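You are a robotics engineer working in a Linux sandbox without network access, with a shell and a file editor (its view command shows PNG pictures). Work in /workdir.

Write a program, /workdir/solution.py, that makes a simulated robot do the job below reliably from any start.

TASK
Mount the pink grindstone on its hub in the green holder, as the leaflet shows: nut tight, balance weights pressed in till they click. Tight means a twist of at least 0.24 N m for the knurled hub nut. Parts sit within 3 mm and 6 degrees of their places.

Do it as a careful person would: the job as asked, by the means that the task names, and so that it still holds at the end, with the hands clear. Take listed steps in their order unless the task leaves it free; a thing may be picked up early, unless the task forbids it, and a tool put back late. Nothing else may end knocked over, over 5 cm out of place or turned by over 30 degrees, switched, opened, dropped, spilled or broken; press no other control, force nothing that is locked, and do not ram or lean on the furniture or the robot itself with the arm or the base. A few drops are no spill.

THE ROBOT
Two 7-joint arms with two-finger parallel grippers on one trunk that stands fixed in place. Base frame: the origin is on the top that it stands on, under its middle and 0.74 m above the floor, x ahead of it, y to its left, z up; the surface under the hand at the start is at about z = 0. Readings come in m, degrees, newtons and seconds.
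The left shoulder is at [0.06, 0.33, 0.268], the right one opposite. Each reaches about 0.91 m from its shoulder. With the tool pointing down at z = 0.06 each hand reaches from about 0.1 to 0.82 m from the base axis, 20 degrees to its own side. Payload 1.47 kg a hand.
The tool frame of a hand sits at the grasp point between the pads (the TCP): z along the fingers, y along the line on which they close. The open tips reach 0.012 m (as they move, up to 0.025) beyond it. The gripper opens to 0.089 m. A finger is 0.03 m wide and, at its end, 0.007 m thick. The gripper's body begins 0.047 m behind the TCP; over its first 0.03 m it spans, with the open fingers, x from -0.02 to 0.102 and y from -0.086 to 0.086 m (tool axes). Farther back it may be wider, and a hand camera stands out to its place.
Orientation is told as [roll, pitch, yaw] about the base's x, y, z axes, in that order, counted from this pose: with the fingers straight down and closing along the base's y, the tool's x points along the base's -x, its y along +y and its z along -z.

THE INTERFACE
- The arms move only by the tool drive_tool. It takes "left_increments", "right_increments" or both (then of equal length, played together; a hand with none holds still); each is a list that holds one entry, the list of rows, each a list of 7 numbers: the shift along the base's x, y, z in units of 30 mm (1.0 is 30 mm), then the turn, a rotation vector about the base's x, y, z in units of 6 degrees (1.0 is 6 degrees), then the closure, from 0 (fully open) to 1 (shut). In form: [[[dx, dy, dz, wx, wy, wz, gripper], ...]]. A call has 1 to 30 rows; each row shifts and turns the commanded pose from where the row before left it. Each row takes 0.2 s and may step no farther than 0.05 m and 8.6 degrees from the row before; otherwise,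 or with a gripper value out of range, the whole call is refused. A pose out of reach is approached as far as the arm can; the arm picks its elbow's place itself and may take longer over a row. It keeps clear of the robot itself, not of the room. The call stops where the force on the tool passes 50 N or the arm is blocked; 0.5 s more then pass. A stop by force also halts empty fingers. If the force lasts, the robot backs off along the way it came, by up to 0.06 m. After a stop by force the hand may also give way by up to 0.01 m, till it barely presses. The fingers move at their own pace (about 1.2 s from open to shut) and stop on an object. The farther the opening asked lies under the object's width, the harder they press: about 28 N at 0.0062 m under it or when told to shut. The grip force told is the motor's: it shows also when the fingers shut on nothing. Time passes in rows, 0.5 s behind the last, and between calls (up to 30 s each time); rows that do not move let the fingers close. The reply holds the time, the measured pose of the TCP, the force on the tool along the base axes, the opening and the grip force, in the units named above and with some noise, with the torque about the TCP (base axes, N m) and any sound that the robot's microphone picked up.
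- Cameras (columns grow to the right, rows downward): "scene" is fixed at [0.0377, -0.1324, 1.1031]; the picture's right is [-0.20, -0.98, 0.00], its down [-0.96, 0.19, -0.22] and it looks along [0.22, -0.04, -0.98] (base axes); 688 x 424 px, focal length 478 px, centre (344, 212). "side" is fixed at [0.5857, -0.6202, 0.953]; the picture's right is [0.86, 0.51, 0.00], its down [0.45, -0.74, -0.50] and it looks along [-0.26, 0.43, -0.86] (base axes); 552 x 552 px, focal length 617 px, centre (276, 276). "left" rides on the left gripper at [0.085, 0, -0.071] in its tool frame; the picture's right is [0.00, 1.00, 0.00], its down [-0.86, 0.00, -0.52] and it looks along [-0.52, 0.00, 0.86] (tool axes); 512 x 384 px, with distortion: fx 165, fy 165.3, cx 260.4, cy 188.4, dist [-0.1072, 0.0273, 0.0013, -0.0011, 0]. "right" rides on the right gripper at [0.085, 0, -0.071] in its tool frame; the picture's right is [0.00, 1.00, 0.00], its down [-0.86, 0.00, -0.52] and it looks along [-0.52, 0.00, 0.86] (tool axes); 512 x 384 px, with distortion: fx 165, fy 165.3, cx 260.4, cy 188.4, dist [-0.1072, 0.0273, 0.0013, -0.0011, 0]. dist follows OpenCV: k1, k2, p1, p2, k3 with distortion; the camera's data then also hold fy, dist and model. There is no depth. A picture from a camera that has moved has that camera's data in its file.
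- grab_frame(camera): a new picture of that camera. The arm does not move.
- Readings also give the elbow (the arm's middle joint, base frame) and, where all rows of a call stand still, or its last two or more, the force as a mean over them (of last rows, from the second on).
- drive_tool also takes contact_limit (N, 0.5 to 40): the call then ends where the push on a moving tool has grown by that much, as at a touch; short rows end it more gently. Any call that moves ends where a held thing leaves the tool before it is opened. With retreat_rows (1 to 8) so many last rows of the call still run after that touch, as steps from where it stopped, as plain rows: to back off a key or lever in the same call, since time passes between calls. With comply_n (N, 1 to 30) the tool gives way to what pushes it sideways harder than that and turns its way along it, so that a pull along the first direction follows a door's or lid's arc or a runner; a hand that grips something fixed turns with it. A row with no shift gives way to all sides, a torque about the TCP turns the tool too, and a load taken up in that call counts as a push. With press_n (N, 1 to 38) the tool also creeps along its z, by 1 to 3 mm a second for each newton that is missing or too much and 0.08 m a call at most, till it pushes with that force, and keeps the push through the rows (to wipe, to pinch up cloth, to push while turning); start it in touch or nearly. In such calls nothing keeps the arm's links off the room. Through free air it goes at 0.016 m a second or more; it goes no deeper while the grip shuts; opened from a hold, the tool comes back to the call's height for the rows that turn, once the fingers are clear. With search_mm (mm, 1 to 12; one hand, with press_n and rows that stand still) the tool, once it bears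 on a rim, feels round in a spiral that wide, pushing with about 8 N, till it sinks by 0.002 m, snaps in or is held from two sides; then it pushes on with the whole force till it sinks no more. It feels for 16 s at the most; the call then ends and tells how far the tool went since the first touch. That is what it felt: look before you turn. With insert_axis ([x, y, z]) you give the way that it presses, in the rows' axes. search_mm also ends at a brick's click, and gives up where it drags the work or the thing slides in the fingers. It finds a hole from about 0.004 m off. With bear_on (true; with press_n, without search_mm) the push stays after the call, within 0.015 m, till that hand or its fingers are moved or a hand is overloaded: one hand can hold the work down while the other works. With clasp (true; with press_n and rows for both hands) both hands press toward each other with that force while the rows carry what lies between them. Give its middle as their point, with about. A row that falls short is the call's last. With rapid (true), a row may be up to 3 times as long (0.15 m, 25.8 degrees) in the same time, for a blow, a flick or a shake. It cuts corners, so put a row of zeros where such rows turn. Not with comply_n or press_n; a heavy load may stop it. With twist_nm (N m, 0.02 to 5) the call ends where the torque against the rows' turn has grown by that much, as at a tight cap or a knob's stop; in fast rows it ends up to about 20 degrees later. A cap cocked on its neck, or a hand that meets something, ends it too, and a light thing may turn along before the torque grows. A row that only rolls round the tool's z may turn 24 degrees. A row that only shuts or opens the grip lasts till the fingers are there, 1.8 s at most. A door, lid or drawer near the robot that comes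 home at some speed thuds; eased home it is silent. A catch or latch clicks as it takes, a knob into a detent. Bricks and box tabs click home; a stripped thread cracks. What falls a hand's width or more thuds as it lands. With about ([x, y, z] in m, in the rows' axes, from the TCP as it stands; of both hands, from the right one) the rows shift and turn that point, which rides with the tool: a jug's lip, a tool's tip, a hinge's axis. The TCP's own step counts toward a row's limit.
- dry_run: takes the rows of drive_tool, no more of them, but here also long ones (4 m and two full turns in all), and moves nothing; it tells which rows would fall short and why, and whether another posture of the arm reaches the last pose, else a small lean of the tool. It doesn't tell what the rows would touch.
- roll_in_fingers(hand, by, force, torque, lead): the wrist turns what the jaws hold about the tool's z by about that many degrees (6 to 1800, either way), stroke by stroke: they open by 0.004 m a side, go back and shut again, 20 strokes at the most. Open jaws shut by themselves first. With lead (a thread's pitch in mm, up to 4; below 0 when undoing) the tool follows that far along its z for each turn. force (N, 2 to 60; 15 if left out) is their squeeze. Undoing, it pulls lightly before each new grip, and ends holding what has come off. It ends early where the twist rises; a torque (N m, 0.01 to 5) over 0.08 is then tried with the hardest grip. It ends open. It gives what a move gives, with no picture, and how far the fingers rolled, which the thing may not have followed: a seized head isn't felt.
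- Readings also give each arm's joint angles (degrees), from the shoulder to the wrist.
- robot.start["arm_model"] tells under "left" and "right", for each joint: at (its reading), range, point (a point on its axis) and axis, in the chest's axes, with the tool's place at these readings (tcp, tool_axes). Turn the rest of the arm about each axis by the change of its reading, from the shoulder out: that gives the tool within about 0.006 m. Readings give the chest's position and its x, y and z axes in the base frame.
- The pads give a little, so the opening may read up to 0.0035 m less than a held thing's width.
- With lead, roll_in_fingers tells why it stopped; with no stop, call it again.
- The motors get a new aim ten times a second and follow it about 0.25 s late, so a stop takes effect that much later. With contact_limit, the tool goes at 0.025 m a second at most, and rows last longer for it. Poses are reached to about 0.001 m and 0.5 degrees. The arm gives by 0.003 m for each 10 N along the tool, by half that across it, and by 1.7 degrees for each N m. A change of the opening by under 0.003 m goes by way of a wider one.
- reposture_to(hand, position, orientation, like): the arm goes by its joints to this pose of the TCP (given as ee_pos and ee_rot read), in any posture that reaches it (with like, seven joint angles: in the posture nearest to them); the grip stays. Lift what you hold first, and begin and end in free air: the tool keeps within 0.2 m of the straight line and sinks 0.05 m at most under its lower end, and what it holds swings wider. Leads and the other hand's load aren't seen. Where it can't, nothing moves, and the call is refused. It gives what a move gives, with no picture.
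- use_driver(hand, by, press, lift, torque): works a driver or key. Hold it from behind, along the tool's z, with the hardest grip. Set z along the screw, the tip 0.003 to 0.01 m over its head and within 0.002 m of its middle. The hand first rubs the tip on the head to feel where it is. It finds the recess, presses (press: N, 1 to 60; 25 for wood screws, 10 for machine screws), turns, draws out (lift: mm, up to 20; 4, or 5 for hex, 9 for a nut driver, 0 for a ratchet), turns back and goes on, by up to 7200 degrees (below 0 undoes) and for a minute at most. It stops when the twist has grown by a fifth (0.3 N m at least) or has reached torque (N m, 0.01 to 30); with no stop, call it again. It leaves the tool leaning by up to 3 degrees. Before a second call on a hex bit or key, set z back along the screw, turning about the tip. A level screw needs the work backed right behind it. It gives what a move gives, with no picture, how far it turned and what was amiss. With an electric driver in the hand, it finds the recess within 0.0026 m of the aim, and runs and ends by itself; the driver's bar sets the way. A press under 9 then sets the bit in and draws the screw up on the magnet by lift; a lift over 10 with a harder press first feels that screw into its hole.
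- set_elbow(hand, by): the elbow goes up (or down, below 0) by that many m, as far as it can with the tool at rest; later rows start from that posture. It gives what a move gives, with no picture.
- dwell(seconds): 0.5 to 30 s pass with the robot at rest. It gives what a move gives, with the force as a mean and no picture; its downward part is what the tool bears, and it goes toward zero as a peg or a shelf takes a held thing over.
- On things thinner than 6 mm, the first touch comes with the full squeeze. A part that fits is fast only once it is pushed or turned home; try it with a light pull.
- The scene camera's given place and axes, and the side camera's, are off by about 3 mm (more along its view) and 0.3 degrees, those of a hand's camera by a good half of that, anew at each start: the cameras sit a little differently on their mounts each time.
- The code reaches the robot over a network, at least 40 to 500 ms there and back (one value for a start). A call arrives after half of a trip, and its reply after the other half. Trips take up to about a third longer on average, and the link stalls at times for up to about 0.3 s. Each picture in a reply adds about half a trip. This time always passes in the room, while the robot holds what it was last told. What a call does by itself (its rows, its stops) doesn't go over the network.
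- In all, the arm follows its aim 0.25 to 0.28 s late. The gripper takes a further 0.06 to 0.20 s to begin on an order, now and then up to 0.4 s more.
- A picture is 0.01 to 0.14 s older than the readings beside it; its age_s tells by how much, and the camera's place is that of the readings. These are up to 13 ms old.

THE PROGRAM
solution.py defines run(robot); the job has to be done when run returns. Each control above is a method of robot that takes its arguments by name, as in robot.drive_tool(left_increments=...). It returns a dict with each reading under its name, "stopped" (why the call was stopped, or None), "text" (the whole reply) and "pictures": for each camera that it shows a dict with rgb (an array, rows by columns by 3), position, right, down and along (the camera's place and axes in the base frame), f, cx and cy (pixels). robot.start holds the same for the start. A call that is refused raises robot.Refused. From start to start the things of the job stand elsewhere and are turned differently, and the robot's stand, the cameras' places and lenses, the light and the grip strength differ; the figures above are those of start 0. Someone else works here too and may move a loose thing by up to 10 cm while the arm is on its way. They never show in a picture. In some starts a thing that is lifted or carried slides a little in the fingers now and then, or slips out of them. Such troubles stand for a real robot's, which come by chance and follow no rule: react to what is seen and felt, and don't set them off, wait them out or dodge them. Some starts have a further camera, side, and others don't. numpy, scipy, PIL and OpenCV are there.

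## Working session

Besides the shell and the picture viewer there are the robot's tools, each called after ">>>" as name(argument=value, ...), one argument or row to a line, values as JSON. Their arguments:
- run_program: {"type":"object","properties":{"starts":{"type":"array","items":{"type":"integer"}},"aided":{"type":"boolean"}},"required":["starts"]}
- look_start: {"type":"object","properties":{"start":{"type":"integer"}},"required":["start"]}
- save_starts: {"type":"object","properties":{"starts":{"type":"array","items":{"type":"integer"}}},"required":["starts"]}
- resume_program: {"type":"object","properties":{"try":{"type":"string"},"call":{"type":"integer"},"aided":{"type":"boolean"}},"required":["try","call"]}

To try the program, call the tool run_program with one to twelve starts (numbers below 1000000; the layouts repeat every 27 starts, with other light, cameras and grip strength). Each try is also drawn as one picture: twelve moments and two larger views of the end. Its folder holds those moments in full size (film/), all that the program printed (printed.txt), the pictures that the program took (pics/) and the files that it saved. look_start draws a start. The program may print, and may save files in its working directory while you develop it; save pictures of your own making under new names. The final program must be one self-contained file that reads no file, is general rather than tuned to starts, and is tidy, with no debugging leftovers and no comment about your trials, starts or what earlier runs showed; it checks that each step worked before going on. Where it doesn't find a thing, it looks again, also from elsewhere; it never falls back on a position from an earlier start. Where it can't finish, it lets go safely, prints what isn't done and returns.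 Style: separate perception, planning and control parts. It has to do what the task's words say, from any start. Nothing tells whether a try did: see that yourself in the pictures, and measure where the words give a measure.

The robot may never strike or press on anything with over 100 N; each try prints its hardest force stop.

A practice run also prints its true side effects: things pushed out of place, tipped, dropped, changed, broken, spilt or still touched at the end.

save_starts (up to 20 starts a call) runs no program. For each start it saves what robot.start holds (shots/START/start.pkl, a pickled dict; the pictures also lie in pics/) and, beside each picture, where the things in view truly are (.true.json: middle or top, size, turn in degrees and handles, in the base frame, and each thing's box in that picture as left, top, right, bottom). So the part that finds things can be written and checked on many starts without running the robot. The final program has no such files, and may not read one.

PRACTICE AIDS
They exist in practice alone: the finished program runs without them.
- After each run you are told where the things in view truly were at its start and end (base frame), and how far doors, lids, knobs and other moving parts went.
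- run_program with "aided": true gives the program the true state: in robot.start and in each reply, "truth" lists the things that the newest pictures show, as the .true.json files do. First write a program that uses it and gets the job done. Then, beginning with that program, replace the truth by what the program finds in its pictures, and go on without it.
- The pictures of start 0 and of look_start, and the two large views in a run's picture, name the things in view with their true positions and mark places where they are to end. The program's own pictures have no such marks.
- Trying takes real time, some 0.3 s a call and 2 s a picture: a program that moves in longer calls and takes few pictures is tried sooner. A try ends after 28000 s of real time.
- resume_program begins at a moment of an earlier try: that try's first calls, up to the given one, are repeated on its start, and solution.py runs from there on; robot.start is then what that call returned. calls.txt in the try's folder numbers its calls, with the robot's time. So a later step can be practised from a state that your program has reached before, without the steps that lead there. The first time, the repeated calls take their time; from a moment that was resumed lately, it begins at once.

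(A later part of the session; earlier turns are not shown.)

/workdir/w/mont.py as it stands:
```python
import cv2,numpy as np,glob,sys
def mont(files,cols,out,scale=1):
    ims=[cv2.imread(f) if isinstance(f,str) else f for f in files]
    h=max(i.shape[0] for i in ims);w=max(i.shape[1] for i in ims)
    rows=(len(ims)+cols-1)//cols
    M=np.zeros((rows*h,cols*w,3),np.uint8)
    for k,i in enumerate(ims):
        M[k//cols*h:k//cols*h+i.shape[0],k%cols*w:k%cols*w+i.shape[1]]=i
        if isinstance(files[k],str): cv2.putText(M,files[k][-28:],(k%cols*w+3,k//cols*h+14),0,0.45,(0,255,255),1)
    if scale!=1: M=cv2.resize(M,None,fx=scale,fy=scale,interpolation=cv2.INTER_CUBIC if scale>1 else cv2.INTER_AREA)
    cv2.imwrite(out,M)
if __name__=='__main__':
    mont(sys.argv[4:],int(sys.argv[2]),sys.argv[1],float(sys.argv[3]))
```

```bash
cd /workdir; sed -n 330,594p src/p5_planning.py
```

```text
            gaps.append(floors + 0.05 * may_touch)
            if held is not None:
                along = (local - held.foot) @ held.axis
                aside = np.linalg.norm(np.cross(local - held.foot, held.axis), axis=1)
                gaps += [np.hypot(np.maximum(aside - radius, 0), along - np.clip(along, bottom, top)) - radii + 0.0015
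                         for radius, bottom, top in held.shape.sections]
            least.append(np.concatenate(gaps).min())
        return np.array(least)

    def postures(self, hand, positions, rotations):
        """For each pose the easiest posture, and its strain."""
        chain = self.chains[hand]
        seeds = chain.seed(positions, rotations)
        seeds = np.vstack([seeds, seeds * [1, 1, 1, 1, 1, 1, -1]])
        joints, strain = chain.solve(np.tile(positions, (2, 1)), np.tile(rotations, (2, 1, 1)), seeds)
        best = np.arange(len(positions)) + len(positions) * strain.reshape(2, -1).argmin(axis=0)
        return joints[best], strain[best]

    def stances(self, hand, positions, rotations, ways, boxes, obstacles, held=None, least=0.002):
        """The stances at `ways` from the poses from which the hand can go straight to them."""
        low, strain = self.postures(hand, positions, rotations)
        reached = np.isfinite(strain)
        if not reached.any():
            return []
        positions, rotations, ways, low, strain = (
            values[reached] for values in (positions, rotations, ways + 0 * positions, low, strain))
        high, high_strain = self.chains[hand].solve(positions + ways, rotations, low)
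        room = np.min([self.clearance(hand, positions + share * ways, rotations, low + share * (high - low),
                                      boxes, obstacles, held if share > 0.1 else None)
                       for share in ((0.0, 0.12, 0.25, 0.42, 0.6, 1.0) if ways.any() else (0.0,))], axis=0)
        costs = np.maximum(strain, high_strain) + crowding(room, least) + (np.abs(high - low).max(axis=1) / 50) ** 4
        return [Stance(hand, *entry) for entry in zip(positions + ways, rotations, high, costs) if entry[-1] < 8]

    def placings(self, hand, held, seats):
        """Stances above the seats (foot and tool yaw) from which a held part can be set down upright."""
        feet, yaws = (np.array(column) for column in zip(*seats))
        rotations, width = tool_rotation(pitch_of(held), yaws), held.span
        return self.stances(hand, feet - rotations @ held.foot, rotations, carried(feet) - feet,
                            hand_boxes(width, width + JAW_ROOM), self.obstacles_round_stack())

    def pickings(self, hand, part, held):
        """Stances from which a hand can go straight down to grip a part in the given way."""
        rotations, width = pick_rotations(part, held), held.span
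        obstacles = self.obstacles([part] + self.bench.beneath(part))
        among = partial(self.stances, hand, part.foot - rotations @ held.foot, rotations,
                        backing(rotations, max(CARRY_HEIGHT - part.foot[2], 0.05)), hand_boxes(width, width + JAW_ROOM))
        if (stances := among(obstacles, held)) or part.kind != "blotter":
            return stances
        # If need be, the fingertips come down on the board or the plate that a fallen blotter lies on.
        higher = obstacles[obstacles[:, 2] + obstacles[:, 3] > PLATE_TOP + 0.001]
        return [replace(stance, cost=stance.cost + 5) for stance in among(higher, held)]

    def settings(self, places, hand, held):
        """Stances from which a held part can be set down, for the first few of the places (with costs) that suit."""
        options = ([replace(stance, cost=stance.cost + cost) for stance in self.pickings(hand, place, held)]
                   for place, cost in places)
        return [stance for stances in itertools.islice(filter(None, options), 3) for stance in stances]

    def picking(self, part, ways, onward=None, spoilt=()):
        """The best stance above a part and which of the ways to grip it from there, or None.

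        `onward` gives for a hand and a grip the stances that the part may go to; `spoilt` are stances that failed.
        """
        best = None
        for (held, grip_cost), hand in itertools.product(sorted(ways, key=lambda way: way[1]), HANDS):
            if best is not None and best[0].cost <= grip_cost + 0.1:
                break
            stances = [replace(stance, cost=stance.cost + 4 * failures) for stance in self.pickings(hand, part, held)
                       if (failures := sum(alike(stance, bad) for bad in spoilt)) < 2]
            later = [stance.cost for stance in onward(hand, held)] if stances and onward else [0.0]
            if stances and later:
                stance = cheapest(stances)
                stance.cost += grip_cost + min(later)
                if best is None or stance.cost < best[0].cost:
                    best = stance, held
        return best

    def pressings(self, point, yaws, opening):
        """Stances over the stack from which the fingertips can go straight down to a point."""
        positions = np.tile(point + tip_depth(opening) * UP, (len(yaws), 1))
        return [stance for hand in HANDS for stance in self.stances(
            hand, positions, tool_rotation(0.0, yaws), carried(point) + 0.01 * UP - point,
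            hand_boxes(opening, opening + JAW_ROOM), self.obstacles_round_stack())]

    def nudgings(self, part):
        """A way on which a hemmed-in part gets more room, and stances from which a fingertip comes down to push it.

        The fingertip goes behind the part, or into a ring's bore; failing that, onto it.
        """
        shape, obstacles = part.shape, self.obstacles([part])
        tops = obstacles[:, 2] + obstacles[:, 3]
        hemming = obstacles[(tops > part.ground + 0.003) & (tops < 0.25)] * [1, 1, 0, 1]
        ways, higher = NUDGE_WAY * heading(YAWS[::2]), obstacles[tops > part.middle[2]]
        room = sum(sphere_gaps(spheres(part.middle * [1, 1, 0] + share * ways, 0.0), hemming) for share in (0.4, 1, 2))
        offsets = (0.0, 0.02) if shape.bore > 0.01 else (-FINGER_HALF - max(shape.radius, shape.height / 2), 0.0)
        rotations = np.vstack([turn(lean * heading(side)) @ tool_rotation(0.0, side + YAWS[::6]) for lean, side in
                               lattice([15, 38, 55], azimuth(ways[room.argmax()]) + spaced(20, 160, 35))])
        lowest_edges = -np.sign(rotations[:, 2].round(3)) * [FINGER_HALF, 0.007, tip_depth(0.0)]
        tips = np.einsum("nij,nj->ni", rotations, lowest_edges)
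        for offset, way in itertools.product(offsets, ways[np.argsort(-room)[:7]]):
            passed = np.vstack([higher, higher[level_gap(higher[:, :3], part.middle) < 0.12] - np.append(way, 0.0)])
            if stances := [replace(stance, cost=stance.cost + 8 * abs(stance.rotation[2, 1])) for hand in HANDS
                           for stance in self.stances(hand, part.middle + offset * unit(way) - tips, rotations,
                                                      backing(rotations, NUDGE_RISE), hand_boxes(0.0, 0.0), passed)]:
                return way, stances
        return None, []

    def later_effort(self, part, ways, onward=None):
        """The cost of taking up a part in one of the given ways once the stone is on the hub."""
        stone = Part("stone", self.bench.holder.origin + STONE_SEAT * UP, mounted=True)
        planner = self.supposing(self.bench.loose("stone") + self.bench.stack("stone"), [stone])
        plan = planner.picking(part, ways, onward)
        return plan[0].cost if plan else np.inf

    def handy_places(self, kind, lean, onward=None):
        """A part as it would rest with a lean at spots with room all round, and the cost of going on from each."""
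        spots = self.bench.holder.to_base(lattice(spaced(-0.16, 0.1, 0.02), spaced(-0.3, 0.4, 0.02), [0.0]))
        obstacles = self.obstacles()
        room = sphere_gaps(spheres(spots, 0.0), obstacles[obstacles[:, 2] < 0.25] * [1, 1, 0, 1])
        way = level_gap(spots, self.bench.holder.origin)
        merit = np.minimum(room, 0.09) - 0.1 * way - (way < 0.17)
        places = []
        for _ in range(7):
            spot = spots[merit.argmax()]
            merit[level_gap(spots, spot) < 0.07] -= 1
            places += resting_poses(kind, spot, lean, 45.0)
        courses = [([(held, cost + 2) for held, cost in grips(places[0])], onward and cache(onward))]
        if lean:
            next_lean = 90 if lean == 180 else 0
            courses.append((list(bench_grips(places[0], next_lean)),
                            cache(partial(self.settings, self.handy_places(kind, next_lean, onward)))))
        efforts = [min(self.later_effort(place, *course) for course in courses) for place in places]
        return [(places[index], efforts[index]) for index in np.argsort(efforts) if np.isfinite(efforts[index])]

    def swing(self, stance, centre, angle, opening):
        """The easier of the two turns by an angle about the vertical through a centre, or None."""
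        boxes, obstacles, costs = hand_boxes(opening, opening + JAW_ROOM), self.obstacles_round_stack(), {}
        for whole in (angle, -angle):
            joints, costs[whole] = stance.joints[None], 0.0
            for rotation in turn(np.outer(np.linspace(0, whole, 8), UP))[:, None]:
                pose = centre + rotation @ (stance.position - centre), rotation @ stance.rotation
                joints, strain = self.chains[stance.hand].solve(*pose, joints)
                room = self.clearance(stance.hand, *pose, joints, boxes, obstacles)
                costs[whole] = max(costs[whole], (strain + crowding(room))[0])
        best = min(costs, key=costs.get)
        return best if costs[best] < 6 else None

    def outlooks(self, hand, eyes, pitches, opening, yaws=YAWS):
        """Stances that put the hand's camera at one of the given places, the first ones for choice."""
        found = []
        for rank, eye in enumerate(eyes):
            rotations = np.vstack([tool_rotation(pitch, yaws) for pitch in pitches])
            stances = self.stances(hand, eye - rotations @ CAMERA_IN_TOOL, rotations, np.zeros(3),
                                   hand_boxes(opening, opening), self.obstacles(), least=0.012)
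            found += [replace(stance, cost=stance.cost + 0.5 * rank) for stance in stances]
            if found and cheapest(found).cost < 0.5 * (rank + 1):
                break
        return found

    def rests(self, hand):
        """Stances high up round the shoulder, with the arm drawn in more or less."""
        radii, bearings = lattice([0.27, 0.19], np.arange(-120.0, 121.0, 20.0)).T
        positions = self.chains[hand].shoulder + radii[:, None] * heading(bearings) + np.outer(0.31 - radii, UP)
        return self.stances(hand, positions, tool_rotation(0.0, bearings + 180), np.zeros(3),
                            hand_boxes(0.0, FULL_OPENING), self.obstacles(), least=0.03)

    def routes(self, start, goal, opening, held, others):
        """Lists of stances by which an arm gets to a goal with room to spare, the shortest first."""
        hand, chain = goal.hand, self.chains[goal.hand]
        obstacles, boxes = np.vstack([self.obstacles(), others]), hand_boxes(opening, opening)
        nodes, checked = [start, goal], {}

        def clear(first, second):
            if (first, second) not in checked:
                joints = sweep([nodes[first].joints, nodes[second].joints])
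                positions, rotations, _, _ = chain.forward(joints)
                room = self.clearance(hand, positions, rotations, joints, boxes, obstacles, held)
                checked[first, second] = room.min() >= min(0.015, room[0] - 0.003 if first == 0 else 1,
                                                           room[-1] - 0.003 if second == 1 else 1)
            return checked[first, second]

        if clear(0, 1):
            yield [goal]
        for end, rise in itertools.product((start, goal), (0.05, 0.12, 0.2)):
            joints, strain = chain.solve(end.position[None] + rise * UP, end.rotation[None], end.joints[None])
            if np.isfinite(strain[0]):
                nodes.append(Stance(hand, end.position + rise * UP, end.rotation, joints[0]))
        nodes += self.rests(hand)[::3]
        lengths = [[60 + np.abs(a.joints - b.joints) @ [1, 1, 1, 1, 0.5, 0.5, 0.3] for b in nodes] for a in nodes]
        ways = [(0, *vias, 1) for count in (1, 2, 3) for vias in itertools.permutations(range(2, len(nodes)), count)]
        for way in sorted(ways, key=lambda way: sum(lengths[a][b] for a, b in zip(way, way[1:]))):
            if all(clear(a, b) for a, b in zip(way, way[1:])):
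                yield [nodes[index] for index in way[1:]]

    def cradle_costs(self, cradle, foot, obstacles):
        """The cost of holding the stone at a place, for each pair of the cradle's bearings."""
        boxes, top = hand_boxes(cradle.opening, cradle.opening), carried(foot, CRADLE_HEIGHT)
        costs, links = [], []
        for hand in HANDS:
            joints, strain = self.postures(hand, *cradle.pose(hand, top, cradle.free_gap))
            room = np.inf
            for share, gap in ((1.0, cradle.free_gap), (0.4, cradle.free_gap), (0.0, cradle.free_gap), (0.0, 0.0)):
                positions, rotations = cradle.pose(hand, foot + share * (top - foot), gap)
                joints, more = self.chains[hand].solve(positions, rotations, joints)
                straight_wrist = np.clip((22 - joints[:, 5]) / 14, 0, None) ** 2
                strain = np.maximum(strain, more + straight_wrist)
                room = np.minimum(room, self.clearance(hand, positions, rotations, joints, boxes, obstacles))
            costs.append(strain + crowding(room))
            links.append(self.chains[hand].links(joints))
        between = np.array([[sphere_gaps(left, right).min() for right in links[1]] for left in links[0]])
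        return costs[0][:, None] + costs[1] + crowding(between / 4)

    def cradling(self, stone, spoilt=()):
        """The best way to take the stone to the holder between both hands, or None."""
        bearings = np.arange(0.0, 181.0, 5.0)
        seat = self.bench.holder.origin + (STONE_SEAT - 0.006) * UP
        best, best_cost = None, 17.0
        for (touch, extra), opening in itertools.product(CRADLE_TOUCHES, (0.085, 0.068, 0.052)):
            if best_cost < extra + 1.5:
                break
            cradle = Cradle(opening, touch, {"left": bearings, "right": bearings + 180})
            stance_angle = cradle.half_angle - np.abs(bearings[:, None] - bearings) / 2
            taking = (self.cradle_costs(cradle, stone.foot, self.obstacles([stone])) + extra
                      + np.where(stance_angle > 10, (np.maximum(32 - stance_angle, 0) / 12) ** 2, np.inf)
                      + np.abs(bearings[:, None] - bearings) / 20)
            for bad in spoilt:
                taking[np.abs(bearings - bad.bearings["left"]) < 12] += 4
            passing, setting = (
                np.pad(self.cradle_costs(cradle, foot, self.obstacles(self.bench.stack() + [stone])), len(bearings),
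                       constant_values=np.inf) for foot in (carried((stone.foot + seat) / 2, CRADLE_HEIGHT), seat))
            for steps in range(-14, 15):
                half, whole = (slice(len(bearings) + lag, 2 * len(bearings) + lag) for lag in (steps // 2, steps))
                costs = taking + 0.1 * passing[half, half] + setting[whole, whole] + abs(steps) / 7
                if costs.min() < best_cost:
                    left, right = bearings[list(np.unravel_index(costs.argmin(), costs.shape))]
                    best = Cradle(opening, touch, {"left": left, "right": right + 180}, 5.0 * steps)
                    best_cost = costs.min()
        return best

    def stance_at(self, hand, position, rotation):
        return Stance(hand, position, rotation, self.postures(hand, position[None], rotation[None])[0][0])


def sphere_gaps(first, second):
    """For each of the first spheres, the gap to the nearest of the second."""
    return (cdist(first[:, :3], second[:, :3]) - second[:, 3]).min(axis=1) - first[:, 3]


def sweep(postures):
    """Postures along straight ways of the joints from one to the next."""
    return np.vstack([np.linspace(a, b, 3 + int(np.abs((b - a) * [1, 1, 1, 1, 0.6, 0.6, 0.3]).max() / 4))
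                      for a, b in zip(postures, postures[1:])])


def cheapest(stances):
    return min(stances, key=lambda stance: stance.cost)


def by_cost(stances, joints):
    """The stances in order of cost, with the way there from the given postures of the arms."""
    return sorted(stances, key=lambda stance: stance.cost + np.abs(stance.joints - joints[stance.hand]).max() / 300)


def alike(first, second):
    return first.hand == second.hand and np.trace(first.rotation.T @ second.rotation) > 2.8
```

```bash
cd /workdir; cat w/c40.py; cat w/off.py; cat w/drop_all.py; cat w/nudge_t.py; ls runs/037_start70 | head -20; ls runs | tail -30
```

```text
from off import *
import re
def one(d,maxn=4):
    n=int(d.split('start')[1])%27
    V,E=loadviews(d)
    S=pickle.load(open(f'/workdir/shots/{n}/start.pkl','rb'));ch={h:Chain(S,h) for h in HANDS}
    b0=truebench(n);b0.surveyed=True;b0.fixtures=find_fixtures(b0,V[:16]);b0.holder=Place(*E['holder'])
    for p in b0.loose('blotter'): b0.stands.append(stand_spheres(p))
    seen=[];i=0
    while i<len(V)-2:
        if not all('search_near' in v.tag for v in V[i:i+3]): i+=1;continue
        vs=V[i:i+3];i+=3;T=[]
        for v in vs:
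            for t in v.truth:
                if t['name'] in KIND and all(np.linalg.norm(np.subtract(t['centre'],u['centre']))>0.002 or t['name']!=u['name'] for u in T): T.append(t)
        b=replace(b0,parts=[truepart(t) for t in T])
        for p,t in zip(b.parts,T): p.mounted=level_gap(p.foot,b.holder.origin)<0.003 and t['tilt']<4
        F=[(p,t) for p,t in zip(b.parts,T) if not p.mounted and all(level_gap(p.middle,q.middle)>0.004 or p.kind!=q.kind for q in b0.parts) and sum(v.sees(p.middle[None])[0] and unit(v.origin-p.middle)[2]>0.7 for v in vs)>=2]
        F=[(p,t) for p,t in F if sum(np.linalg.norm(np.subtract(t['centre'],c))<0.003 for c in seen)<2]
        if not F: continue
        b.parts=[p for p in b.parts if all(p is not q for q,_ in F)]
        if b.stack('stone') and not any(p.foot[2]<0.06 for p in b.stack('blotter')): b.parts.append(Part('blotter',b.holder.origin+LOWER_BLOTTER_SEAT*UP,mounted=True))
        for v in vs: v.screens=list(b.parts)
        c=np.mean([v.origin for v in vs],0)*[1,1,0];t0=time.time()
        found=find_loose_parts(b,vs,c-0.18,c+0.18);dt=time.time()-t0
        false=[(p.kind,p.middle.round(3),round(p.lean)) for p in found if all(KIND[t['name']]!=p.kind or np.linalg.norm(p.middle-t['centre'])>0.008 for t in T)]
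        for p,t in F:
            seen.append(t['centre']);G=[q for q in found if q.kind==p.kind and np.linalg.norm(q.middle-t['centre'])<0.008]
            o=f"{d[-11:]} v{vs[0].id} {p.kind} {(b.holder.to_local(np.array(t['centre']))*1000).round()} tilt {t['tilt']}"
            if not G: print(o,'NOT FOUND',false,'%.0fs'%dt,flush=True);continue
            q=G[0];P=Planner(ch,replace(b,parts=b.parts+[q]));t0=time.time()
            r=P.picking(q,grips(q)) if not (q.kind=='hub' and q.lying) else None
            w,st=P.nudgings(q)
            print(o,((q.middle-t['centre'])*1000).round(1),round(q.lean),r and (r[0].hand[0],round(r[0].cost,1),round(pitch_of(r[1]))),'drag',st and round(wrap(azimuth(w)-b.holder.yaw)),len(st),st and round(cheapest(st).cost,1),false or '','%.0fs %.0fs'%(dt,time.time()-t0),flush=True)
for a in sys.argv[1:]:
    for d in sorted(glob.glob('/workdir/runs/'+a)): one(d)
import glob,pickle,json,sys,time
exec(''.join(open(f).read() for f in sorted(glob.glob('/workdir/src/p[0-9]*.py'))))
from mont import mont
np.set_printoptions(precision=3,suppress=True,linewidth=200)
LAY=pickle.load(open('/workdir/w/layouts.pkl','rb'))
KIND={'wheel hub':'hub','blue card blotter':'blotter','pink grindstone':'stone','outer flange':'flange','knurled hub nut':'nut','brass balance weight':'weight'}
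def rpy(e): return Rotation.from_euler('xyz',e,degrees=True).as_matrix()@TOOL_DOWN
def mkview(c,p,S,ch,bc=None):
    links=np.vstack([MAST]+[ch[h].column for h in HANDS]+[ch[h].links(np.array(S[h+'_joint angles']))[0] for h in HANDS])
    v=View(c,p,links,[(np.array(S[h+'_ee_pos']),rpy(S[h+'_ee_rot']),hand_boxes(S[h+'_gripper_width'],S[h+'_gripper_width'])) for h in HANDS],bc); v.rgb=p['rgb']; return v
def startviews(s):
    S=pickle.load(open(f'/workdir/shots/{s}/start.pkl','rb')); ch={h:Chain(S,h) for h in HANDS}
    return S,[mkview(c,p,S,ch) for c,p in S['pictures'].items()]
def truepart(t):
    k=KIND[t['name']];c=np.array(t['centre'])
    if t['tilt']>45:
        ax=heading(float(t['yaw'])-90);return Part(k,c-ax*SHAPES[k].height/2,ax)
    return Part(k,np.array([c[0],c[1],t['foot_top_z'][0]]))
def truebench(s):
    l=LAY[s];lf=[t for t in l['T'] if t['name']=='leaflet'][0]
    b=Bench(Place(np.array([*l['H'],0]),l['yaw']),Place(np.array([*lf['centre'][:2],0])-heading(lf['yaw']+90.)*0.0965,lf['yaw']+90),[np.zeros(3),np.array([.06,.33,0]),np.array([.06,-.33,0])])
    b.fixtures['crate']=Place(b.holder.to_base([0.338,-0.41,0]),l['yaw']+3)
    for t in l['T']:
        if t['name'] in KIND: b.parts.append(truepart(t))
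        n=t['name'].split()[-1]
        if n in('block','board'): b.fixtures[n]=Place(np.array([*t['centre'][:2],0]),t['yaw'])
        if n=='rest': b.stands.append(spheres(np.array([*t['centre'][:2],0.025])+0.026*heading(YAWS),0.01))
    return b
def yp(R): return round(float(wrap(azimuth(R[:,1])-90))),round(float(np.degrees(np.arctan2(R[2,0],-R[2,2]))))
def loadviews(d,err=True):
    V=[]
    try: E=pickle.load(open(d+'/calib.pkl','rb'))
    except FileNotFoundError: E=None
    for f in sorted(glob.glob(d+'/v[0-9]*.pkl')):
        r=pickle.load(open(f,'rb'));p=r['picture'];p['rgb']=cv2.imdecode(np.frombuffer(p['png'],np.uint8),1)
        v=View(r['camera'],p,r['links'],r['hands'],r['colour']);v.rgb=p['rgb'];v.truth=r['truth'];v.tag=r['tag'];v.id=int(f[-7:-4]);v.rec=r
        if err and E and v.camera in E['errors']: v.remount(E['errors'][v.camera])
        V.append(v)
    return V,E
import os
RUNS=[d for d in sorted(glob.glob('/workdir/runs/01[23]_*')) if os.path.exists(d+'/calib.pkl')]
def trueparts(V):
    P=[]
    for v in V:
        for t in v.truth or []:
            if t['name'] in KIND and all(level_gap(p.middle,np.array(t['centre']))>0.005 or p.kind!=KIND[t['name']] for p in P): P.append(truepart(t))
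    return P
def crop(v,c,half=0.04,size=200,parts=(),pts=None):
    px=v.project(c[None])[0];r=half/v.pixel_size(c);k=size/(2*r)
    M=np.array([[k,0,size/2-k*px[0]],[0,k,size/2-k*px[1]]])
    im=cv2.warpAffine(np.clip(v.rgb[...,::-1]*(130/v.bench_colour.mean()),0,255).astype(np.uint8),M,(size,size),flags=cv2.INTER_CUBIC)
    L=[outline(v,p)[0]@p.frame.T+p.foot for p in parts]+([] if pts is None else [pts])
    for P,col in zip(L,((0,255,0),(0,0,255),(255,255,0))*5):
        for q in v.project(P)@M[:,:2].T+M[:,2]:
            if 0<=q[0]<size-1 and 0<=q[1]<size-1: im[int(q[1]+.5),int(q[0]+.5)]=col
    return im
def label(im,t):
    for i,l in enumerate(t.split('\n')): cv2.putText(im,l,(2,11+12*i),0,0.38,(0,255,255),1)
    return im

DROP = {}
def _fall(rig, hand, why, way=np.zeros(3)):
    held = DROP['pilot'].held[hand]; ask = rig.asked_opening[hand]; DROP['phase'] = None
    print(f'DROP {held.kind} {why} {rig.position(hand).round(2)}')
    rig.asked_opening[hand] = min(held.span + 0.008, FULL_OPENING)
    rig.follow({hand: rig.line(hand, rig.position(hand) + way, None, np.array([.25, .5, .75, 1]))})
    rig.set_opening(hand, ask)
_grip = Handler.grip
def _w(self, hand, part, held):
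    DROP['pilot'] = self.pilot; r = _grip(self, hand, part, held)
    if 'rng' not in DROP:
        DROP['rng'] = np.random.default_rng(int(self.rig.robot.start['pictures']['scene']['rgb'].sum()))
        DROP['todo'] = ['hub', 'blotter', 'nut', 'weight', 'flange']; DROP['skip'] = DROP['rng'].random() < 0.5
    DROP['phase'] = None
    if r and part.kind == 'blotter' and DROP['skip']: DROP['skip'] = False
    elif r and part.kind in DROP['todo']:
        DROP['todo'].remove(part.kind); DROP['phase'] = DROP['rng'].choice(['lift', 'carry', 'over'], p=[.25, .5, .25])
        if DROP['phase'] == 'lift':
            p = self.rig.position(hand); self.rig.shift(hand, LIFT_OFF * UP, speed=0.02)
            self.rig.shift(hand, backing(self.rig.rotation(hand), DROP['rng'].uniform(0.01, 0.09)))
            _fall(self.rig, hand, 'lift')
    return r
Handler.grip = _w
_cg2 = Handler.check_grip
def _w(self, hand):
    if DROP.get('phase') == 'over': _fall(self.rig, hand, 'over')
    return _cg2(self, hand)
Handler.check_grip = _w
_rep = Rig.reposture
def _w(rig, stance):
    hand = stance.hand
    if DROP.get('phase') == 'carry' and DROP['pilot'].held[hand]:
        rng = DROP['rng']; u = rng.uniform(0.0, 1.0); q0 = rig.joints()[hand]; q = q0 + u * (stance.joints - q0)
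        p, R, _, _ = rig.chains[hand].forward(np.array([q, q + 0.05 * (stance.joints - q0)]))
        if _rep(rig, Stance(hand, p[0], R[0], q)):
            _fall(rig, hand, f'{u:.2f}', unit((p[1] - p[0]) * [1, 1, 0]) * rng.uniform(0.0, 0.06))
    return _rep(rig, stance)
Rig.reposture = _w

_take = Handler.take_up
def _w(self, parts, ways, onward):
    done = DROP.setdefault('nudged', set())
    for p in parts:
        if p.kind not in DROP.get('todo', [p.kind]) and p.kind not in done and (p.fallen or p.kind == 'flange') and level_gap(p.middle, self.bench.holder.origin) > 0.03:
            done.add(p.kind); self.nudge(p)
    return _take(self, parts, ways, onward)
Handler.take_up = _w
calib.pkl
calls.txt
film
film.png
log.txt
pics
printed.txt
solution.py
v000.pkl
v001.pkl
v002.pkl
v003.pkl
v004.pkl
v005.pkl
v006.pkl
v007.pkl
v008.pkl
v009.pkl
v010.pkl
v011.pkl
030_start90
030_start91
030_start92
031_start87
032_start87
033_start87
034_start93
034_start94
034_start96
034_start97
034_start98
034_start99
035_start54
035_start55
035_start56
035_start57
035_start58
035_start61
036_start55
036_start56
036_start62
036_start63
036_start64
036_start65
037_start66
037_start67
037_start69
037_start70
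037_start71
037_start72
```

```bash
cd /workdir; cat src/p3_fit.py | sed -n 1,194p; sed -n 100,239p src/p2_perception.py
```

```text
def pierced(shape, points, eye, nearest):
    """Which lines from points to the eye (part's axes) run through the part, from `nearest` of the way on."""
    rays = eye - points + 1e-12
    closest = -(points * rays)[:, :2].sum(axis=1) / (rays[:, :2] ** 2).sum(axis=1)
    hit = np.zeros(len(points), bool)
    for radius, bottom, top in shape.sections:
        ends = np.sort([(z - points[:, 2]) / rays[:, 2] for z in (bottom + 1e-5, top - 1e-5)], axis=0)
        first, last = np.clip(ends, nearest, 1)
        radii = [level_gap(points + rays * way[:, None], 0) for way in (first, last, np.clip(closest, first, last))]
        hit |= (last > first) & (radii[2] < radius - 1e-4) & (np.maximum(*radii[:2]) > shape.bore + 1e-4)
    return hit


def in_sight(view, points, kind):
    """Which points of a part are hidden neither by the robot nor, well before them, by other parts."""
    seen = view.sees(points)
    for part in view.screens:
        if part.kind != kind or (kind == "weight" and part.mounted):
            local = (np.vstack([points, view.origin]) - part.foot) @ part.frame
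            seen &= ~pierced(part.shape, local[:-1], local[-1], 0.06)
    return seen


def outline(view, part):
    """The part's edges that a view shows, in the part's axes: points and the edges' directions.

    Only steel parts show clear edges within their silhouette.
    """
    shape, frame = part.shape, part.frame
    eye = (view.origin - part.foot) @ frame
    round_sections = shape.sections[1:] if part.kind == "hub" else shape.sections
    points, directions = [], []
    for radius, bottom, top in round_sections + (((shape.bore, 0.0, shape.height),) if shape.bore else ()):
        around = heading(np.linspace(0, 360, int(np.clip(radius * 2500, 20, 90)), endpoint=False))
        for height in (bottom, top):
            points.append(around * radius + height * UP)
            directions.append(np.cross(UP, around) * (-1 if radius == shape.bore else 1) * np.sign(eye[2] - height))
        if level_gap(eye, 0) > radius != shape.bore:
            heights = spaced(bottom, top, 0.002 / max(level_gap(unit(eye), 0), 0.1))[1:-1]
            for side in (-1, 1):
                bearing = azimuth(eye) + side * np.degrees(np.arccos(radius / level_gap(eye, 0)))
                points.append(heading(bearing) * radius + np.outer(heights, UP))
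                directions.append(np.tile(side * UP, (len(heights), 1)))
    points, directions = np.vstack(points), np.vstack(directions)
    shown = ~pierced(shape, points, eye, 0.0 if part.kind in ("hub", "nut") else -1.0)
    shown &= in_sight(view, points @ frame.T + part.foot, part.kind)
    return points[shown], directions[shown]


def edge_pixels(view, points, directions):
    """Where edges lie in the picture, and their normals there."""
    pixels = view.project(points)
    along = unit(view.project(points + 1e-4 * directions) - pixels)
    return pixels, along[:, ::-1] * [-1, 1]


def edge_support(view, pixels, normals):
    """How clearly the picture shows an edge with that normal at each pixel, from 0 to 1."""
    excess = np.maximum(view.contrast(pixels, normals) - view.contrast(pixels, normals[:, ::-1] * [-1, 1]), 0)
    return excess / (excess + 0.05 * (view.sample(pixels).mean(axis=-1) + 0.2))


def seek_edges(view, points, directions, reach):
    """For each model edge, the picture's edge within `reach` pixels: where, normal and weight."""
    pixels, normals = edge_pixels(view, points, directions)
    offsets = np.arange(-reach - 0.25, reach + 0.3, 0.25)
    profile = view.contrast(pixels[:, None] + offsets[:, None] * normals[:, None], normals[:, None])
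    profile = ndimage.gaussian_filter1d(profile, 1.0, axis=1, mode="nearest")
    before, middle, after = profile[:, :-2], profile[:, 1:-1], profile[:, 2:]
    merit = middle * (middle >= before) * (middle > after) * np.exp(-0.5 * (offsets[1:-1] / reach) ** 2)
    best = np.arange(len(pixels)), merit.argmax(axis=1)
    bend = np.maximum(2 * middle[best] - before[best] - after[best], 1e-9)
    offset = offsets[1:-1][best[1]] + 0.125 * np.clip((after[best] - before[best]) / bend, -1, 1)
    found = pixels + offset[:, None] * normals
    return found, normals, edge_support(view, found, normals) * (merit[best] > 0)


def seek_outline(view, points, directions, reach):
    """As seek_edges, but all the edges shift together, which is surer from afar."""
    pixels, normals = edge_pixels(view, points, directions)
    shifts = lattice(*[spaced(-reach, reach, 0.75)] * 2)
    support = edge_support(view, pixels + shifts[:, None], normals).mean(axis=1)
    return pixels + shifts[support.argmax()], normals, np.full(len(pixels), 0.1)


FINE_STAGES = ((seek_edges, 2.0), (seek_edges, 1.25))


def settle(model, spreads, stages):
    """Parameters near zero with which the edges of model(parameters) lie on those of the pictures."""
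    spreads = np.append(spreads, 0.5)
    scaled = np.zeros(len(spreads))
    for seek, reach in stages:
        targets = [seek(*edges, reach) for edges in model((scaled * spreads)[:-1])]

        def misses(trial):
            *parameters, swell = trial * spreads
            rows = [(((view.project(points) - found) * normals).sum(axis=1) + swell) * weights
                    for (view, points, _), (found, normals, weights) in zip(model(np.array(parameters)), targets)]
            return np.concatenate(rows + [0.3 * trial * targets[0][2].max()])

        scaled = least_squares(misses, scaled, loss="cauchy", f_scale=0.3, max_nfev=12).x
    return (scaled * spreads)[:-1]


def colour_fits(views, part):
    """A blotter has the outline of both flanges, but it alone is blue."""
    if part.kind not in ("blotter", "flange"):
        return True
    points = (0.023 * heading(np.arange(0.0, 360.0, 15.0)) + part.shape.height * UP) @ part.frame.T + part.foot
    blue = np.concatenate([likeness(view.sample(view.project(points)), "blue")[in_sight(view, points, part.kind)]
                           for view in views])
    return len(blue) == 0 or (blue.mean() > 0.45) == (part.kind == "blotter")


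def fit_part(views, guesses, slides, reach, pivots=()):
    """The pose near one of the guesses whose edges the pictures show best, and how well.

    The part may shift along `slides` (by `reach` along the first two) and turn about `pivots`.
    """
    slides, pivots = np.array(slides), np.reshape(pivots, (-1, 3))
    step = min(view.pixel_size(guesses[0].middle) for view in views)
    shifts = lattice(*[spaced(-reach, reach, step)] * 2) @ slides[:2]

    def edges(part):
        found = [(view, *outline(view, part)) for view in views]
        return [(view, points @ part.frame.T + part.foot, directions @ part.frame.T)
                for view, points, directions in found if len(points) >= 8]

    def support(part, offsets):
        rows = [edge_support(view, view.project(points + offsets[:, None]), edge_pixels(view, points, directions)[1])
                for view, points, directions in edges(part)]
        return np.hstack(rows).mean(axis=1) if rows else np.zeros(len(offsets))

    scores = np.array([support(guess, shifts) for guess in guesses])
    guess, shift = np.unravel_index(scores.argmax(), scores.shape)
    start = guesses[guess].moved(np.eye(3), shifts[shift])
    shown = edges(start)
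    if not shown or not scores.any():
        return guesses[0], 0.0

    def motion(parameters):
        rotation = turn(parameters[len(slides):] @ pivots)
        return rotation, start.middle - rotation @ start.middle + parameters[:len(slides)] @ slides

    def model(parameters):
        rotation, offset = motion(parameters)
        return [(view, points @ rotation.T + offset, directions @ rotation.T) for view, points, directions in shown]

    stages = ((seek_edges, 8.0), (seek_edges, 4.0)) * (start.kind == "stone") + FINE_STAGES
    part = start.moved(*motion(settle(model, [0.003] * len(slides) + [8.0] * len(pivots), stages)))
    return part, float(support(part, np.zeros((1, 3)))[0]) if colour_fits(views, part) else 0.0


def holder_edges(view, holder):
    """The plate's silhouette and the collar's upper edge, in the holder's axes."""
    eye = holder.to_local(view.origin)
    points, directions = [], []
    for outward in heading(np.arange(0.0, 360.0, 90.0)):
        along = np.cross(UP, outward)
        for half, height in ((PLATE_HALF, PLATE_TOP * (eye @ outward < PLATE_HALF)), (COLLAR_HALF, COLLAR_TOP)):
            points.append(half * (outward + np.outer(np.linspace(-0.8, 0.8, 14), along)) + height * UP)
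            directions.append(np.tile(along, (14, 1)))
    points, directions = np.vstack(points), np.vstack(directions)
    shown = view.sees(holder.to_base(points)) & ~pierced(Shape(((0.034, 0.0, COLLAR_TOP),)), points, eye, 0.0)
    return points[shown], directions[shown]


def calibrate(views, holder):
    """The holder's exact place and each hand camera's mounting error, from pictures of the holder."""
    near = [view for view in views if view.camera in HANDS and view.pixel_size(holder.origin) < 0.0022]
    shown = [entry for entry in ((view, *holder_edges(view, holder)) for view in near) if len(entry[1]) > 40]
    if {view.camera for view, _, _ in shown} != set(HANDS):
        raise Trouble("the hands' cameras do not show the holder")

    def unpack(parameters):
        place = Place(holder.origin + [*parameters[:2], 0], holder.yaw + parameters[2])
        return place, dict(zip(HANDS, parameters[3:].reshape(2, 6)))

    def model(parameters):
        place, errors = unpack(parameters)
        for view, _, _ in shown:
            view.remount(errors[view.camera])
        return [(view, place.to_base(points), place.to_base(directions) - place.origin)
                for view, points, directions in shown]

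    stages = ((seek_outline, 10.0), (seek_edges, 3.0), (seek_outline, 4.0)) + FINE_STAGES
    parameters = settle(model, [0.01, 0.01, 5.0] + 2 * ([0.002, 0.002, 0.003] + [0.2] * 3), stages)
    support = [edge_support(edges[0], *edge_pixels(*edges)).mean() for edges in model(parameters)]
    if np.median(support) < 0.5:
        raise Trouble("the holder's edges do not fit the pictures")
    return unpack(parameters)

def likeness(colours, material):
    """How much each colour looks like a material, from 0 to 1."""
    red, green, blue = np.moveaxis(np.log((colours + 0.1) / 1.1), -1, 0)
    return MATERIALS[material]((red + green + blue) / 3, red - green, (red + green) / 2 - blue)


def ring(inner, outer):
    points = lattice(*[spaced(-outer, outer, 0.001)] * 2)
    radii = np.linalg.norm(points, axis=1)
    return points[(radii >= inner) & (radii <= outer)]


def oblong(half_x, half_y, band=1.0):
    """Points of a rectangle, or of a band along the inside of its edge."""
    points = lattice(spaced(-half_x, half_x, 0.002), spaced(-half_y, half_y, 0.002))
    return points[np.any(np.abs(points) >= [half_x - band, half_y - band], axis=1)]


def leaflet_pattern():
    pattern = [("grey", 0.0, oblong(0.01, 0.2) - [0.015, 0], -0.25)]
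    across = spaced(-LEAFLET_WIDTH / 2 - 0.04, LEAFLET_WIDTH / 2 + 0.04, 0.002)
    inward = LEAFLET_WIDTH / 2 - np.abs(across)
    for up, share in ((0.012, 0.3), (0.08, 0.2), (0.17, 0.25), (0.26, 0.25)):
        points = leaflet_points(across, up)
        for chosen, weight in ((inward > 0, 0.5), ((inward > 0) & (inward < 0.04), 0.5), (inward < 0, -0.6)):
            pattern.append(("grey", points[0, 2], points[chosen, :2], share * weight))
    return pattern


# What each thing looks like from above: material, height, where, and how much that counts.
PATTERNS = {
    "holder": [("green", PLATE_TOP, oblong(0.054, 0.054, 0.014), 1.0),
               ("green", PLATE_TOP, oblong(0.07, 0.07, 0.014), -1.0)],
    "leaflet": leaflet_pattern(),
    "crate": [("black", 0.1, oblong(0.1, 0.15), 0.5), ("black", 0.02, oblong(0.09, 0.14), 0.5),
              ("black", 0.0, oblong(0.13, 0.18, 0.025), -0.2)],
    "block": [("wood", 0.014, oblong(0.0625, 0.017), 1.0), ("pink", 0.046, oblong(0.0625, 0.017), 0.25),
              ("wood", 0.014, oblong(0.0765, 0.031, 0.01), -0.7)],
    "board": [("wood", 0.008, oblong(0.08, 0.03), 1.0), ("blue", 0.022, oblong(0.08, 0.03), 1.0),
              ("wood", 0.008, oblong(0.095, 0.045, 0.01), -0.7)],
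    "stone": [("pink", 0.016, ring(0.055, 0.074), 1.0), ("pink", 0.016, ring(0.077, 0.095), -0.8)],
    "blotter": [("blue", 0.002, ring(0.014, 0.028), 1.0), ("blue", 0.002, ring(0.0, 0.011), -0.4),
                ("blue", 0.002, ring(0.031, 0.04), -0.8)],
    "flange": [("dark", 0.012, ring(0.014, 0.028), 1.0), ("dark", 0.012, ring(0.033, 0.042), -1.0),
               ("grey", 0.004, ring(0.0, 0.008), -0.3), ("grey", 0.012, ring(0.014, 0.028), 0.3)],
    "hub": [("grey", 0.023, ring(0.014, 0.028), 0.8), ("grey", 0.023, ring(0.0, 0.01), 0.2),
            ("grey", 0.023, ring(0.033, 0.042), -1.0)],
    "lying hub": [("grey", 0.028, ring(0.0, 0.016), 0.6), ("grey", 0.028, ring(0.042, 0.052), -0.8),
                  ("black", 0.028, ring(0.012, 0.036), 0.8), ("black", 0.028, ring(0.048, 0.058), -0.9)],
    "nut": [("grey", 0.019, ring(0.007, 0.0145), 1.0), ("grey", 0.019, ring(0.019, 0.028), -1.5)],
    "lying nut": [("grey", 0.022, ring(0.0, 0.009), 0.8), ("grey", 0.022, ring(0.021, 0.03), -0.9)],
    "weight": [("brass", 0.021, ring(0.0, 0.005), 0.5), ("brass", 0.011, ring(0.0, 0.005), 0.5),
               ("brass", 0.015, ring(0.016, 0.022), -1.0)],
    "lying weight": [("brass", 0.007, ring(0.0, 0.007), 1.0), ("brass", 0.007, ring(0.016, 0.022), -1.0)],
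}


class Chart:
    """Pictures laid over each other on level planes, to look for patterns in."""
    COARSE = 4

    def __init__(self, views, low, high, step):
        self.views, self.step = views, step
        cells = np.ceil((np.asarray(high) - low)[:2] / step / self.COARSE).astype(int)
        self.size = tuple(cells * self.COARSE)
        self.points = self.grid(low, self.size, step)
        self.coarse_points = self.grid(low, cells, step * self.COARSE)
        self.trusts, self.layers = {}, {}

    @staticmethod
    def grid(low, size, step):
        x, y = (low[i] + (np.arange(size[i]) + 0.5) * step for i in range(2))
        return lattice(x, y, [0.0]).reshape(*size, 3)

    def enlarge(self, coarse):
        return cv2.resize(coarse.astype(np.float32), self.size[::-1], interpolation=cv2.INTER_LINEAR)

    def trust(self, height):
        """How much each picture counts at each point: most where it is fine and looks steeply down."""
        height = round(height / 0.05) * 0.05 + 0.01
        if height not in self.trusts:
            points = self.coarse_points.reshape(-1, 3) + height * UP
            trusts = [view.sees(points) * ramp(unit(view.origin - points)[:, 2], 0.15, 0.8)
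                      / (1 + (view.pixel_size(points) / 0.002) ** 3) for view in self.views]
            self.trusts[height] = [self.enlarge(t.reshape(self.coarse_points.shape[:2])) for t in trusts]
        return self.trusts[height]

    def layer(self, material, height):
        if (material, height) not in self.layers:
            total, trusts = np.zeros(self.size, np.float32), self.trust(height)
            for view, trust in zip(self.views, trusts):
                pixels = self.enlarge(view.project(self.coarse_points + height * UP))
                total += trust * likeness(view.sample(pixels), material)
            self.layers[material, height] = total / np.maximum(sum(trusts), 0.05)
        return self.layers[material, height]

    def match(self, name, yaw=0.0, lift=0.0):
        """How well a pattern fits at each point."""
        score = np.zeros(self.size, np.float32)
        for material, height, points, weight in PATTERNS[name]:
            cells = np.rint(points @ turn(yaw * UP)[:2, :2].T / self.step).astype(int)
            half = np.abs(cells).max()
            kernel = np.zeros((2 * half + 1,) * 2, np.float32)
            np.add.at(kernel, tuple((cells + half).T), weight / len(cells))
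            score += cv2.filter2D(self.layer(material, height + lift), -1, kernel, borderType=cv2.BORDER_CONSTANT)
        return score

    def best_place(self, name, yaws, allowed=True):
        """The place where a pattern fits best, and how well."""
        best, best_score = None, -np.inf
        for yaw in yaws:
            score = np.where(allowed, self.match(name, yaw), -1)
            if score.max() > best_score:
                best, best_score = Place(self.points.reshape(-1, 3)[score.argmax()], float(yaw)), score.max()
        return best, best_score

    def peaks(self, score):
        """The points where a score is high, each with its value."""
        tops = (score >= 0.2) & (score == ndimage.maximum_filter(score, int(0.024 / self.step) | 1))
        return zip(self.points[tops], score[tops])


def find_holder(views):
    chart = Chart(views, (0.0, -0.6), (0.75, 0.5), 0.003)
    place, score = chart.best_place("holder", np.arange(0, 90, 5))
    return place if score > 0.4 else None


def find_leaflet(views, holder):
    """The leaflet faces one of the holder's sides, from beyond it."""
    chart = Chart(views, holder.origin - 0.6, holder.origin + 0.6, 0.006)
    found = []
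    for yaw in holder.yaw + np.arange(0, 360, 90):
        if heading(yaw) @ holder.origin > 0:
            local = Place(holder.origin, yaw).to_local(chart.points)
            behind = (local[..., 0] > 0.08) & (local[..., 0] < 0.35) & (np.abs(local[..., 1]) < 0.35)
            found.append(chart.best_place("leaflet", yaw + np.arange(-21, 22, 3), behind))
    place, score = max(found, key=lambda entry: entry[1])
    return place if score > 0.3 else None
```

```bash
cd /workdir; sed -n 1,100p src/p2_perception.py; cat w/dbg.py | head -60
```

```text
# ======================================================================================
# Perception: from pictures to the places of things
# ======================================================================================

CAMERA_AXES = ("right", "down", "along")


class View:
    """A picture with its camera, and with the robot's links and the parts that may hide things in it.

    Colours are divided by that of the bench, which takes out the light and the camera's cast.
    """
    CONTRASTS = np.array([[0.33, 0.33, 0.33], [2.0, -2.0, 0.0], [1.0, 1.0, -2.0]]).T

    def __init__(self, camera, picture, links, hands, bench_colour=None):
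        self.camera, self.links, self.hands = camera, links, hands
        self.screens = []
        left, _, right = np.linalg.svd([picture[axis] for axis in CAMERA_AXES])
        self.given_axes, self.given_origin = left @ right, np.array(picture["position"], float)
        self.axes, self.origin = self.given_axes, self.given_origin
        self.focal = np.array([picture["f"], picture.get("fy", picture["f"])])
        self.centre = np.array([picture["cx"], picture["cy"]]) - 0.5
        self.distortion = picture.get("dist", np.zeros(5))
        self.colour = cv2.GaussianBlur(np.asarray(picture["rgb"], np.float32), (0, 0), 0.6)
        self.bench_colour = self.measure_bench() if bench_colour is None else bench_colour
        self.colour /= self.bench_colour

    def measure_bench(self):
        bench = lattice(spaced(0.1, 0.5, 0.02), spaced(-0.45, 0.25, 0.02), [0.0])
        bench = bench[self.sees(bench)]
        colours = self.sample(self.project(bench)) if len(bench) > 50 else self.colour.reshape(-1, 3)
        levels = colours.sum(axis=1, keepdims=True) + 1
        return np.median(colours / levels, axis=0) * np.median(levels)

    def remount(self, error):
        """Allows for a camera that sits shifted and turned on its mount (camera's axes)."""
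        self.origin = self.given_origin + error[:3] @ self.given_axes
        self.axes = turn(error[3:]).T @ self.given_axes

    def project(self, points):
        local = (points - self.origin) @ self.axes.T
        x, y = np.moveaxis(np.clip(local[..., :2] / np.maximum(local[..., 2:], 1e-6), -4, 4), -1, 0)
        k1, k2, p1, p2, k3 = self.distortion
        r2 = x * x + y * y
        radial = 1 + r2 * (k1 + r2 * (k2 + r2 * k3))
        bent = np.stack([x * radial + 2 * p1 * x * y + p2 * (r2 + 2 * x * x),
                         y * radial + 2 * p2 * x * y + p1 * (r2 + 2 * y * y)], axis=-1)
        return bent * self.focal + self.centre

    def sample(self, pixels):
        table = pixels.reshape(-1, pixels.shape[-2], 2).astype(np.float32)
        colours = cv2.remap(self.colour, table, None, cv2.INTER_LINEAR, borderMode=cv2.BORDER_REPLICATE)
        return colours.reshape(pixels.shape[:-1] + (3,))

    def contrast(self, pixels, directions):
        """The change of colour over one pixel along each direction."""
        change = self.sample(pixels + 0.75 * directions) - self.sample(pixels - 0.75 * directions)
        return np.linalg.norm(change @ self.CONTRASTS, axis=-1) / 1.5

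    def pixel_size(self, points):
        return np.linalg.norm(points - self.origin, axis=-1) / self.focal[0]

    def sees(self, points):
        """Which points lie in the picture with no part of the robot before them."""
        pixels = self.project(points)
        seen = np.all((pixels > 2) & (pixels < np.array(self.colour.shape[1::-1]) - 3), axis=1)
        rays = points - self.origin
        centres = self.links[:, :3] - self.origin
        along = unit(rays) @ centres.T
        nearest = np.clip(along, 0, np.linalg.norm(rays, axis=1, keepdims=True))
        gaps = (centres ** 2).sum(axis=1) - 2 * nearest * along + nearest ** 2
        seen &= np.all(gaps > self.links[:, 3] ** 2, axis=1)
        for position, rotation, boxes in self.hands:
            corners = boxes - (self.origin - position) @ rotation
            corners = corners[np.any(corners[:, 0] * corners[:, 1] > 0, axis=1)]
            local = (rays @ rotation + 1e-12)[:, None]
            first, second = corners[:, 0] / local, corners[:, 1] / local
            enter, leave = np.minimum(first, second).max(axis=2), np.maximum(first, second).min(axis=2)
            seen &= ~np.any((enter < leave) & (enter > 0) & (enter < 1), axis=1)
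        return seen


def ramp(values, zero, one):
    return np.clip((values - zero) / (one - zero), 0, 1)


MATERIALS = {
    "green": lambda light, red, yellow: ramp(red, -0.05, -0.14) * ramp(yellow, -0.25, -0.1),
    "pink": lambda light, red, yellow: ramp(red, 0.06, 0.16) * ramp(yellow - 0.6 * red, 0.04, -0.03),
    "blue": lambda light, red, yellow: ramp(yellow, -0.25, -0.45) * ramp(red, -0.08, -0.16),
    "brass": lambda light, red, yellow: ramp(yellow, 0.2, 0.42) * ramp(red, -0.1, -0.02),
    "wood": lambda light, red, yellow: ramp(red, 0.03, 0.07) * ramp(yellow - 0.6 * red, 0.0, 0.04),
    "grey": lambda light, red, yellow: ramp(yellow, -0.025, -0.09) * ramp(red, -0.2, -0.12),
    "dark": lambda light, red, yellow: ramp(light, -0.15, -0.7) * ramp(yellow, 0.02, -0.05),
    "black": lambda light, red, yellow: ramp(light, -0.7, -1.2),
}



# ---- development wrapper ----
import pickle, time, traceback, builtins
np.set_printoptions(precision=4, suppress=True, linewidth=220)
DBG = {'n': 0, 'calls': 0, 'truth': {}, 'tag': '', 'cpu': time.process_time()}
def log(*a):
    with open('log.txt', 'a') as f: builtins.print(*a, file=f)
def print(*a):
    log('##', *a); builtins.print(*a)
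_call, _view = Rig.call, Rig.view
def _where():
    return '/'.join(f.name for f in traceback.extract_stack() if f.name not in ('run', '<module>', '_dview', '_where', 'look', '<listcomp>', '<lambda>', '_w', 'main', '_dcall') and 'solution' in f.filename)
def _dcall(self, control, **a):
    cpu = time.process_time() - DBG['cpu']
    if cpu > 3: log('   cpu %.1f' % cpu)
    try:
        r = _call(self, control, **a)
    except self.robot.Refused as e:
        log('   REFUSED', control, a if control != 'drive_tool' else '', str(e)[:300]); raise
    finally: DBG['cpu'] = time.process_time()
    DBG['calls'] += 1
    if control == 'grab_frame':
        DBG['truth'] = r.get('truth')
        return r
    hs = [h for h in HANDS if h + '_increments' in a or a.get('hand') == h]
    if hs: DBG['hs'] = hs
    for h in DBG.get('hs', []):
        log(f"   {r['time_s']:6.1f} {control[:5]} {h[0]}", ' '.join(f'{k}={v}' for k, v in a.items() if not k.endswith('ments') and k not in ('hand', 'position', 'orientation', 'like', 'about', 'insert_axis', 'seconds')),
              (np.array(r[h + '_ee_pos']) * 1000).round(1), r[h + '_ee_rot'], 'F', r[h + '_contact_force'], 'Mz', r[h + '_moment'][2], 'w', r[h + '_gripper_width'], r[h + '_gripper_force'],
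              ('dq%.0f' % np.abs(np.array(a['like']) - r[h + '_joint angles']).max()) if 'like' in a else '', 'STOP ' + r['stopped'][:160] if r['stopped'] else '')
    for l in r['text'].split('\n'):
        if l and not l.startswith(('left_', 'right_', 'chest', 'time_s', 'stopped')) and 'joints allow' not in l: log('      >', l[:250])
    return r
def _dview(self, camera, picture):
    v = _view(self, camera, picture)
    truth = DBG['truth'] if DBG['calls'] else self.robot.start.get('truth')
    v.id = DBG['n']; DBG['n'] += 1; v.truth = truth
    p = {k: x for k, x in picture.items() if k != 'rgb'}; p['png'] = cv2.imencode('.png', picture['rgb'])[1].tobytes()
    p['position'] = v.given_origin; p.update(zip(CAMERA_AXES, v.given_axes))
    tag = DBG['tag'] or _where()
    pickle.dump(dict(camera=camera, picture=p, links=v.links, hands=v.hands, colour=v.bench_colour, error=self.mount_errors.get(camera), truth=truth, tag=tag, time=self.state['time_s']), open(f'v{v.id:03d}.pkl', 'wb'))
    log(f'   view {v.id} {camera} {tag}')
    return v
Rig.call, Rig.view = _dcall, _dview
KIND = {'wheel hub': 'hub', 'blue card blotter': 'blotter', 'pink grindstone': 'stone', 'outer flange': 'flange', 'knurled hub nut': 'nut', 'brass balance weight': 'weight'}
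def truepart(t):
    k = KIND[t['name']]; c = np.array(t['centre'])
    if t['tilt'] > 45:
        ax = heading(float(t['yaw']) - 90); return Part(k, c - ax * SHAPES[k].height / 2, ax)
    return Part(k, np.array([c[0], c[1], t['foot_top_z'][0]]))
```

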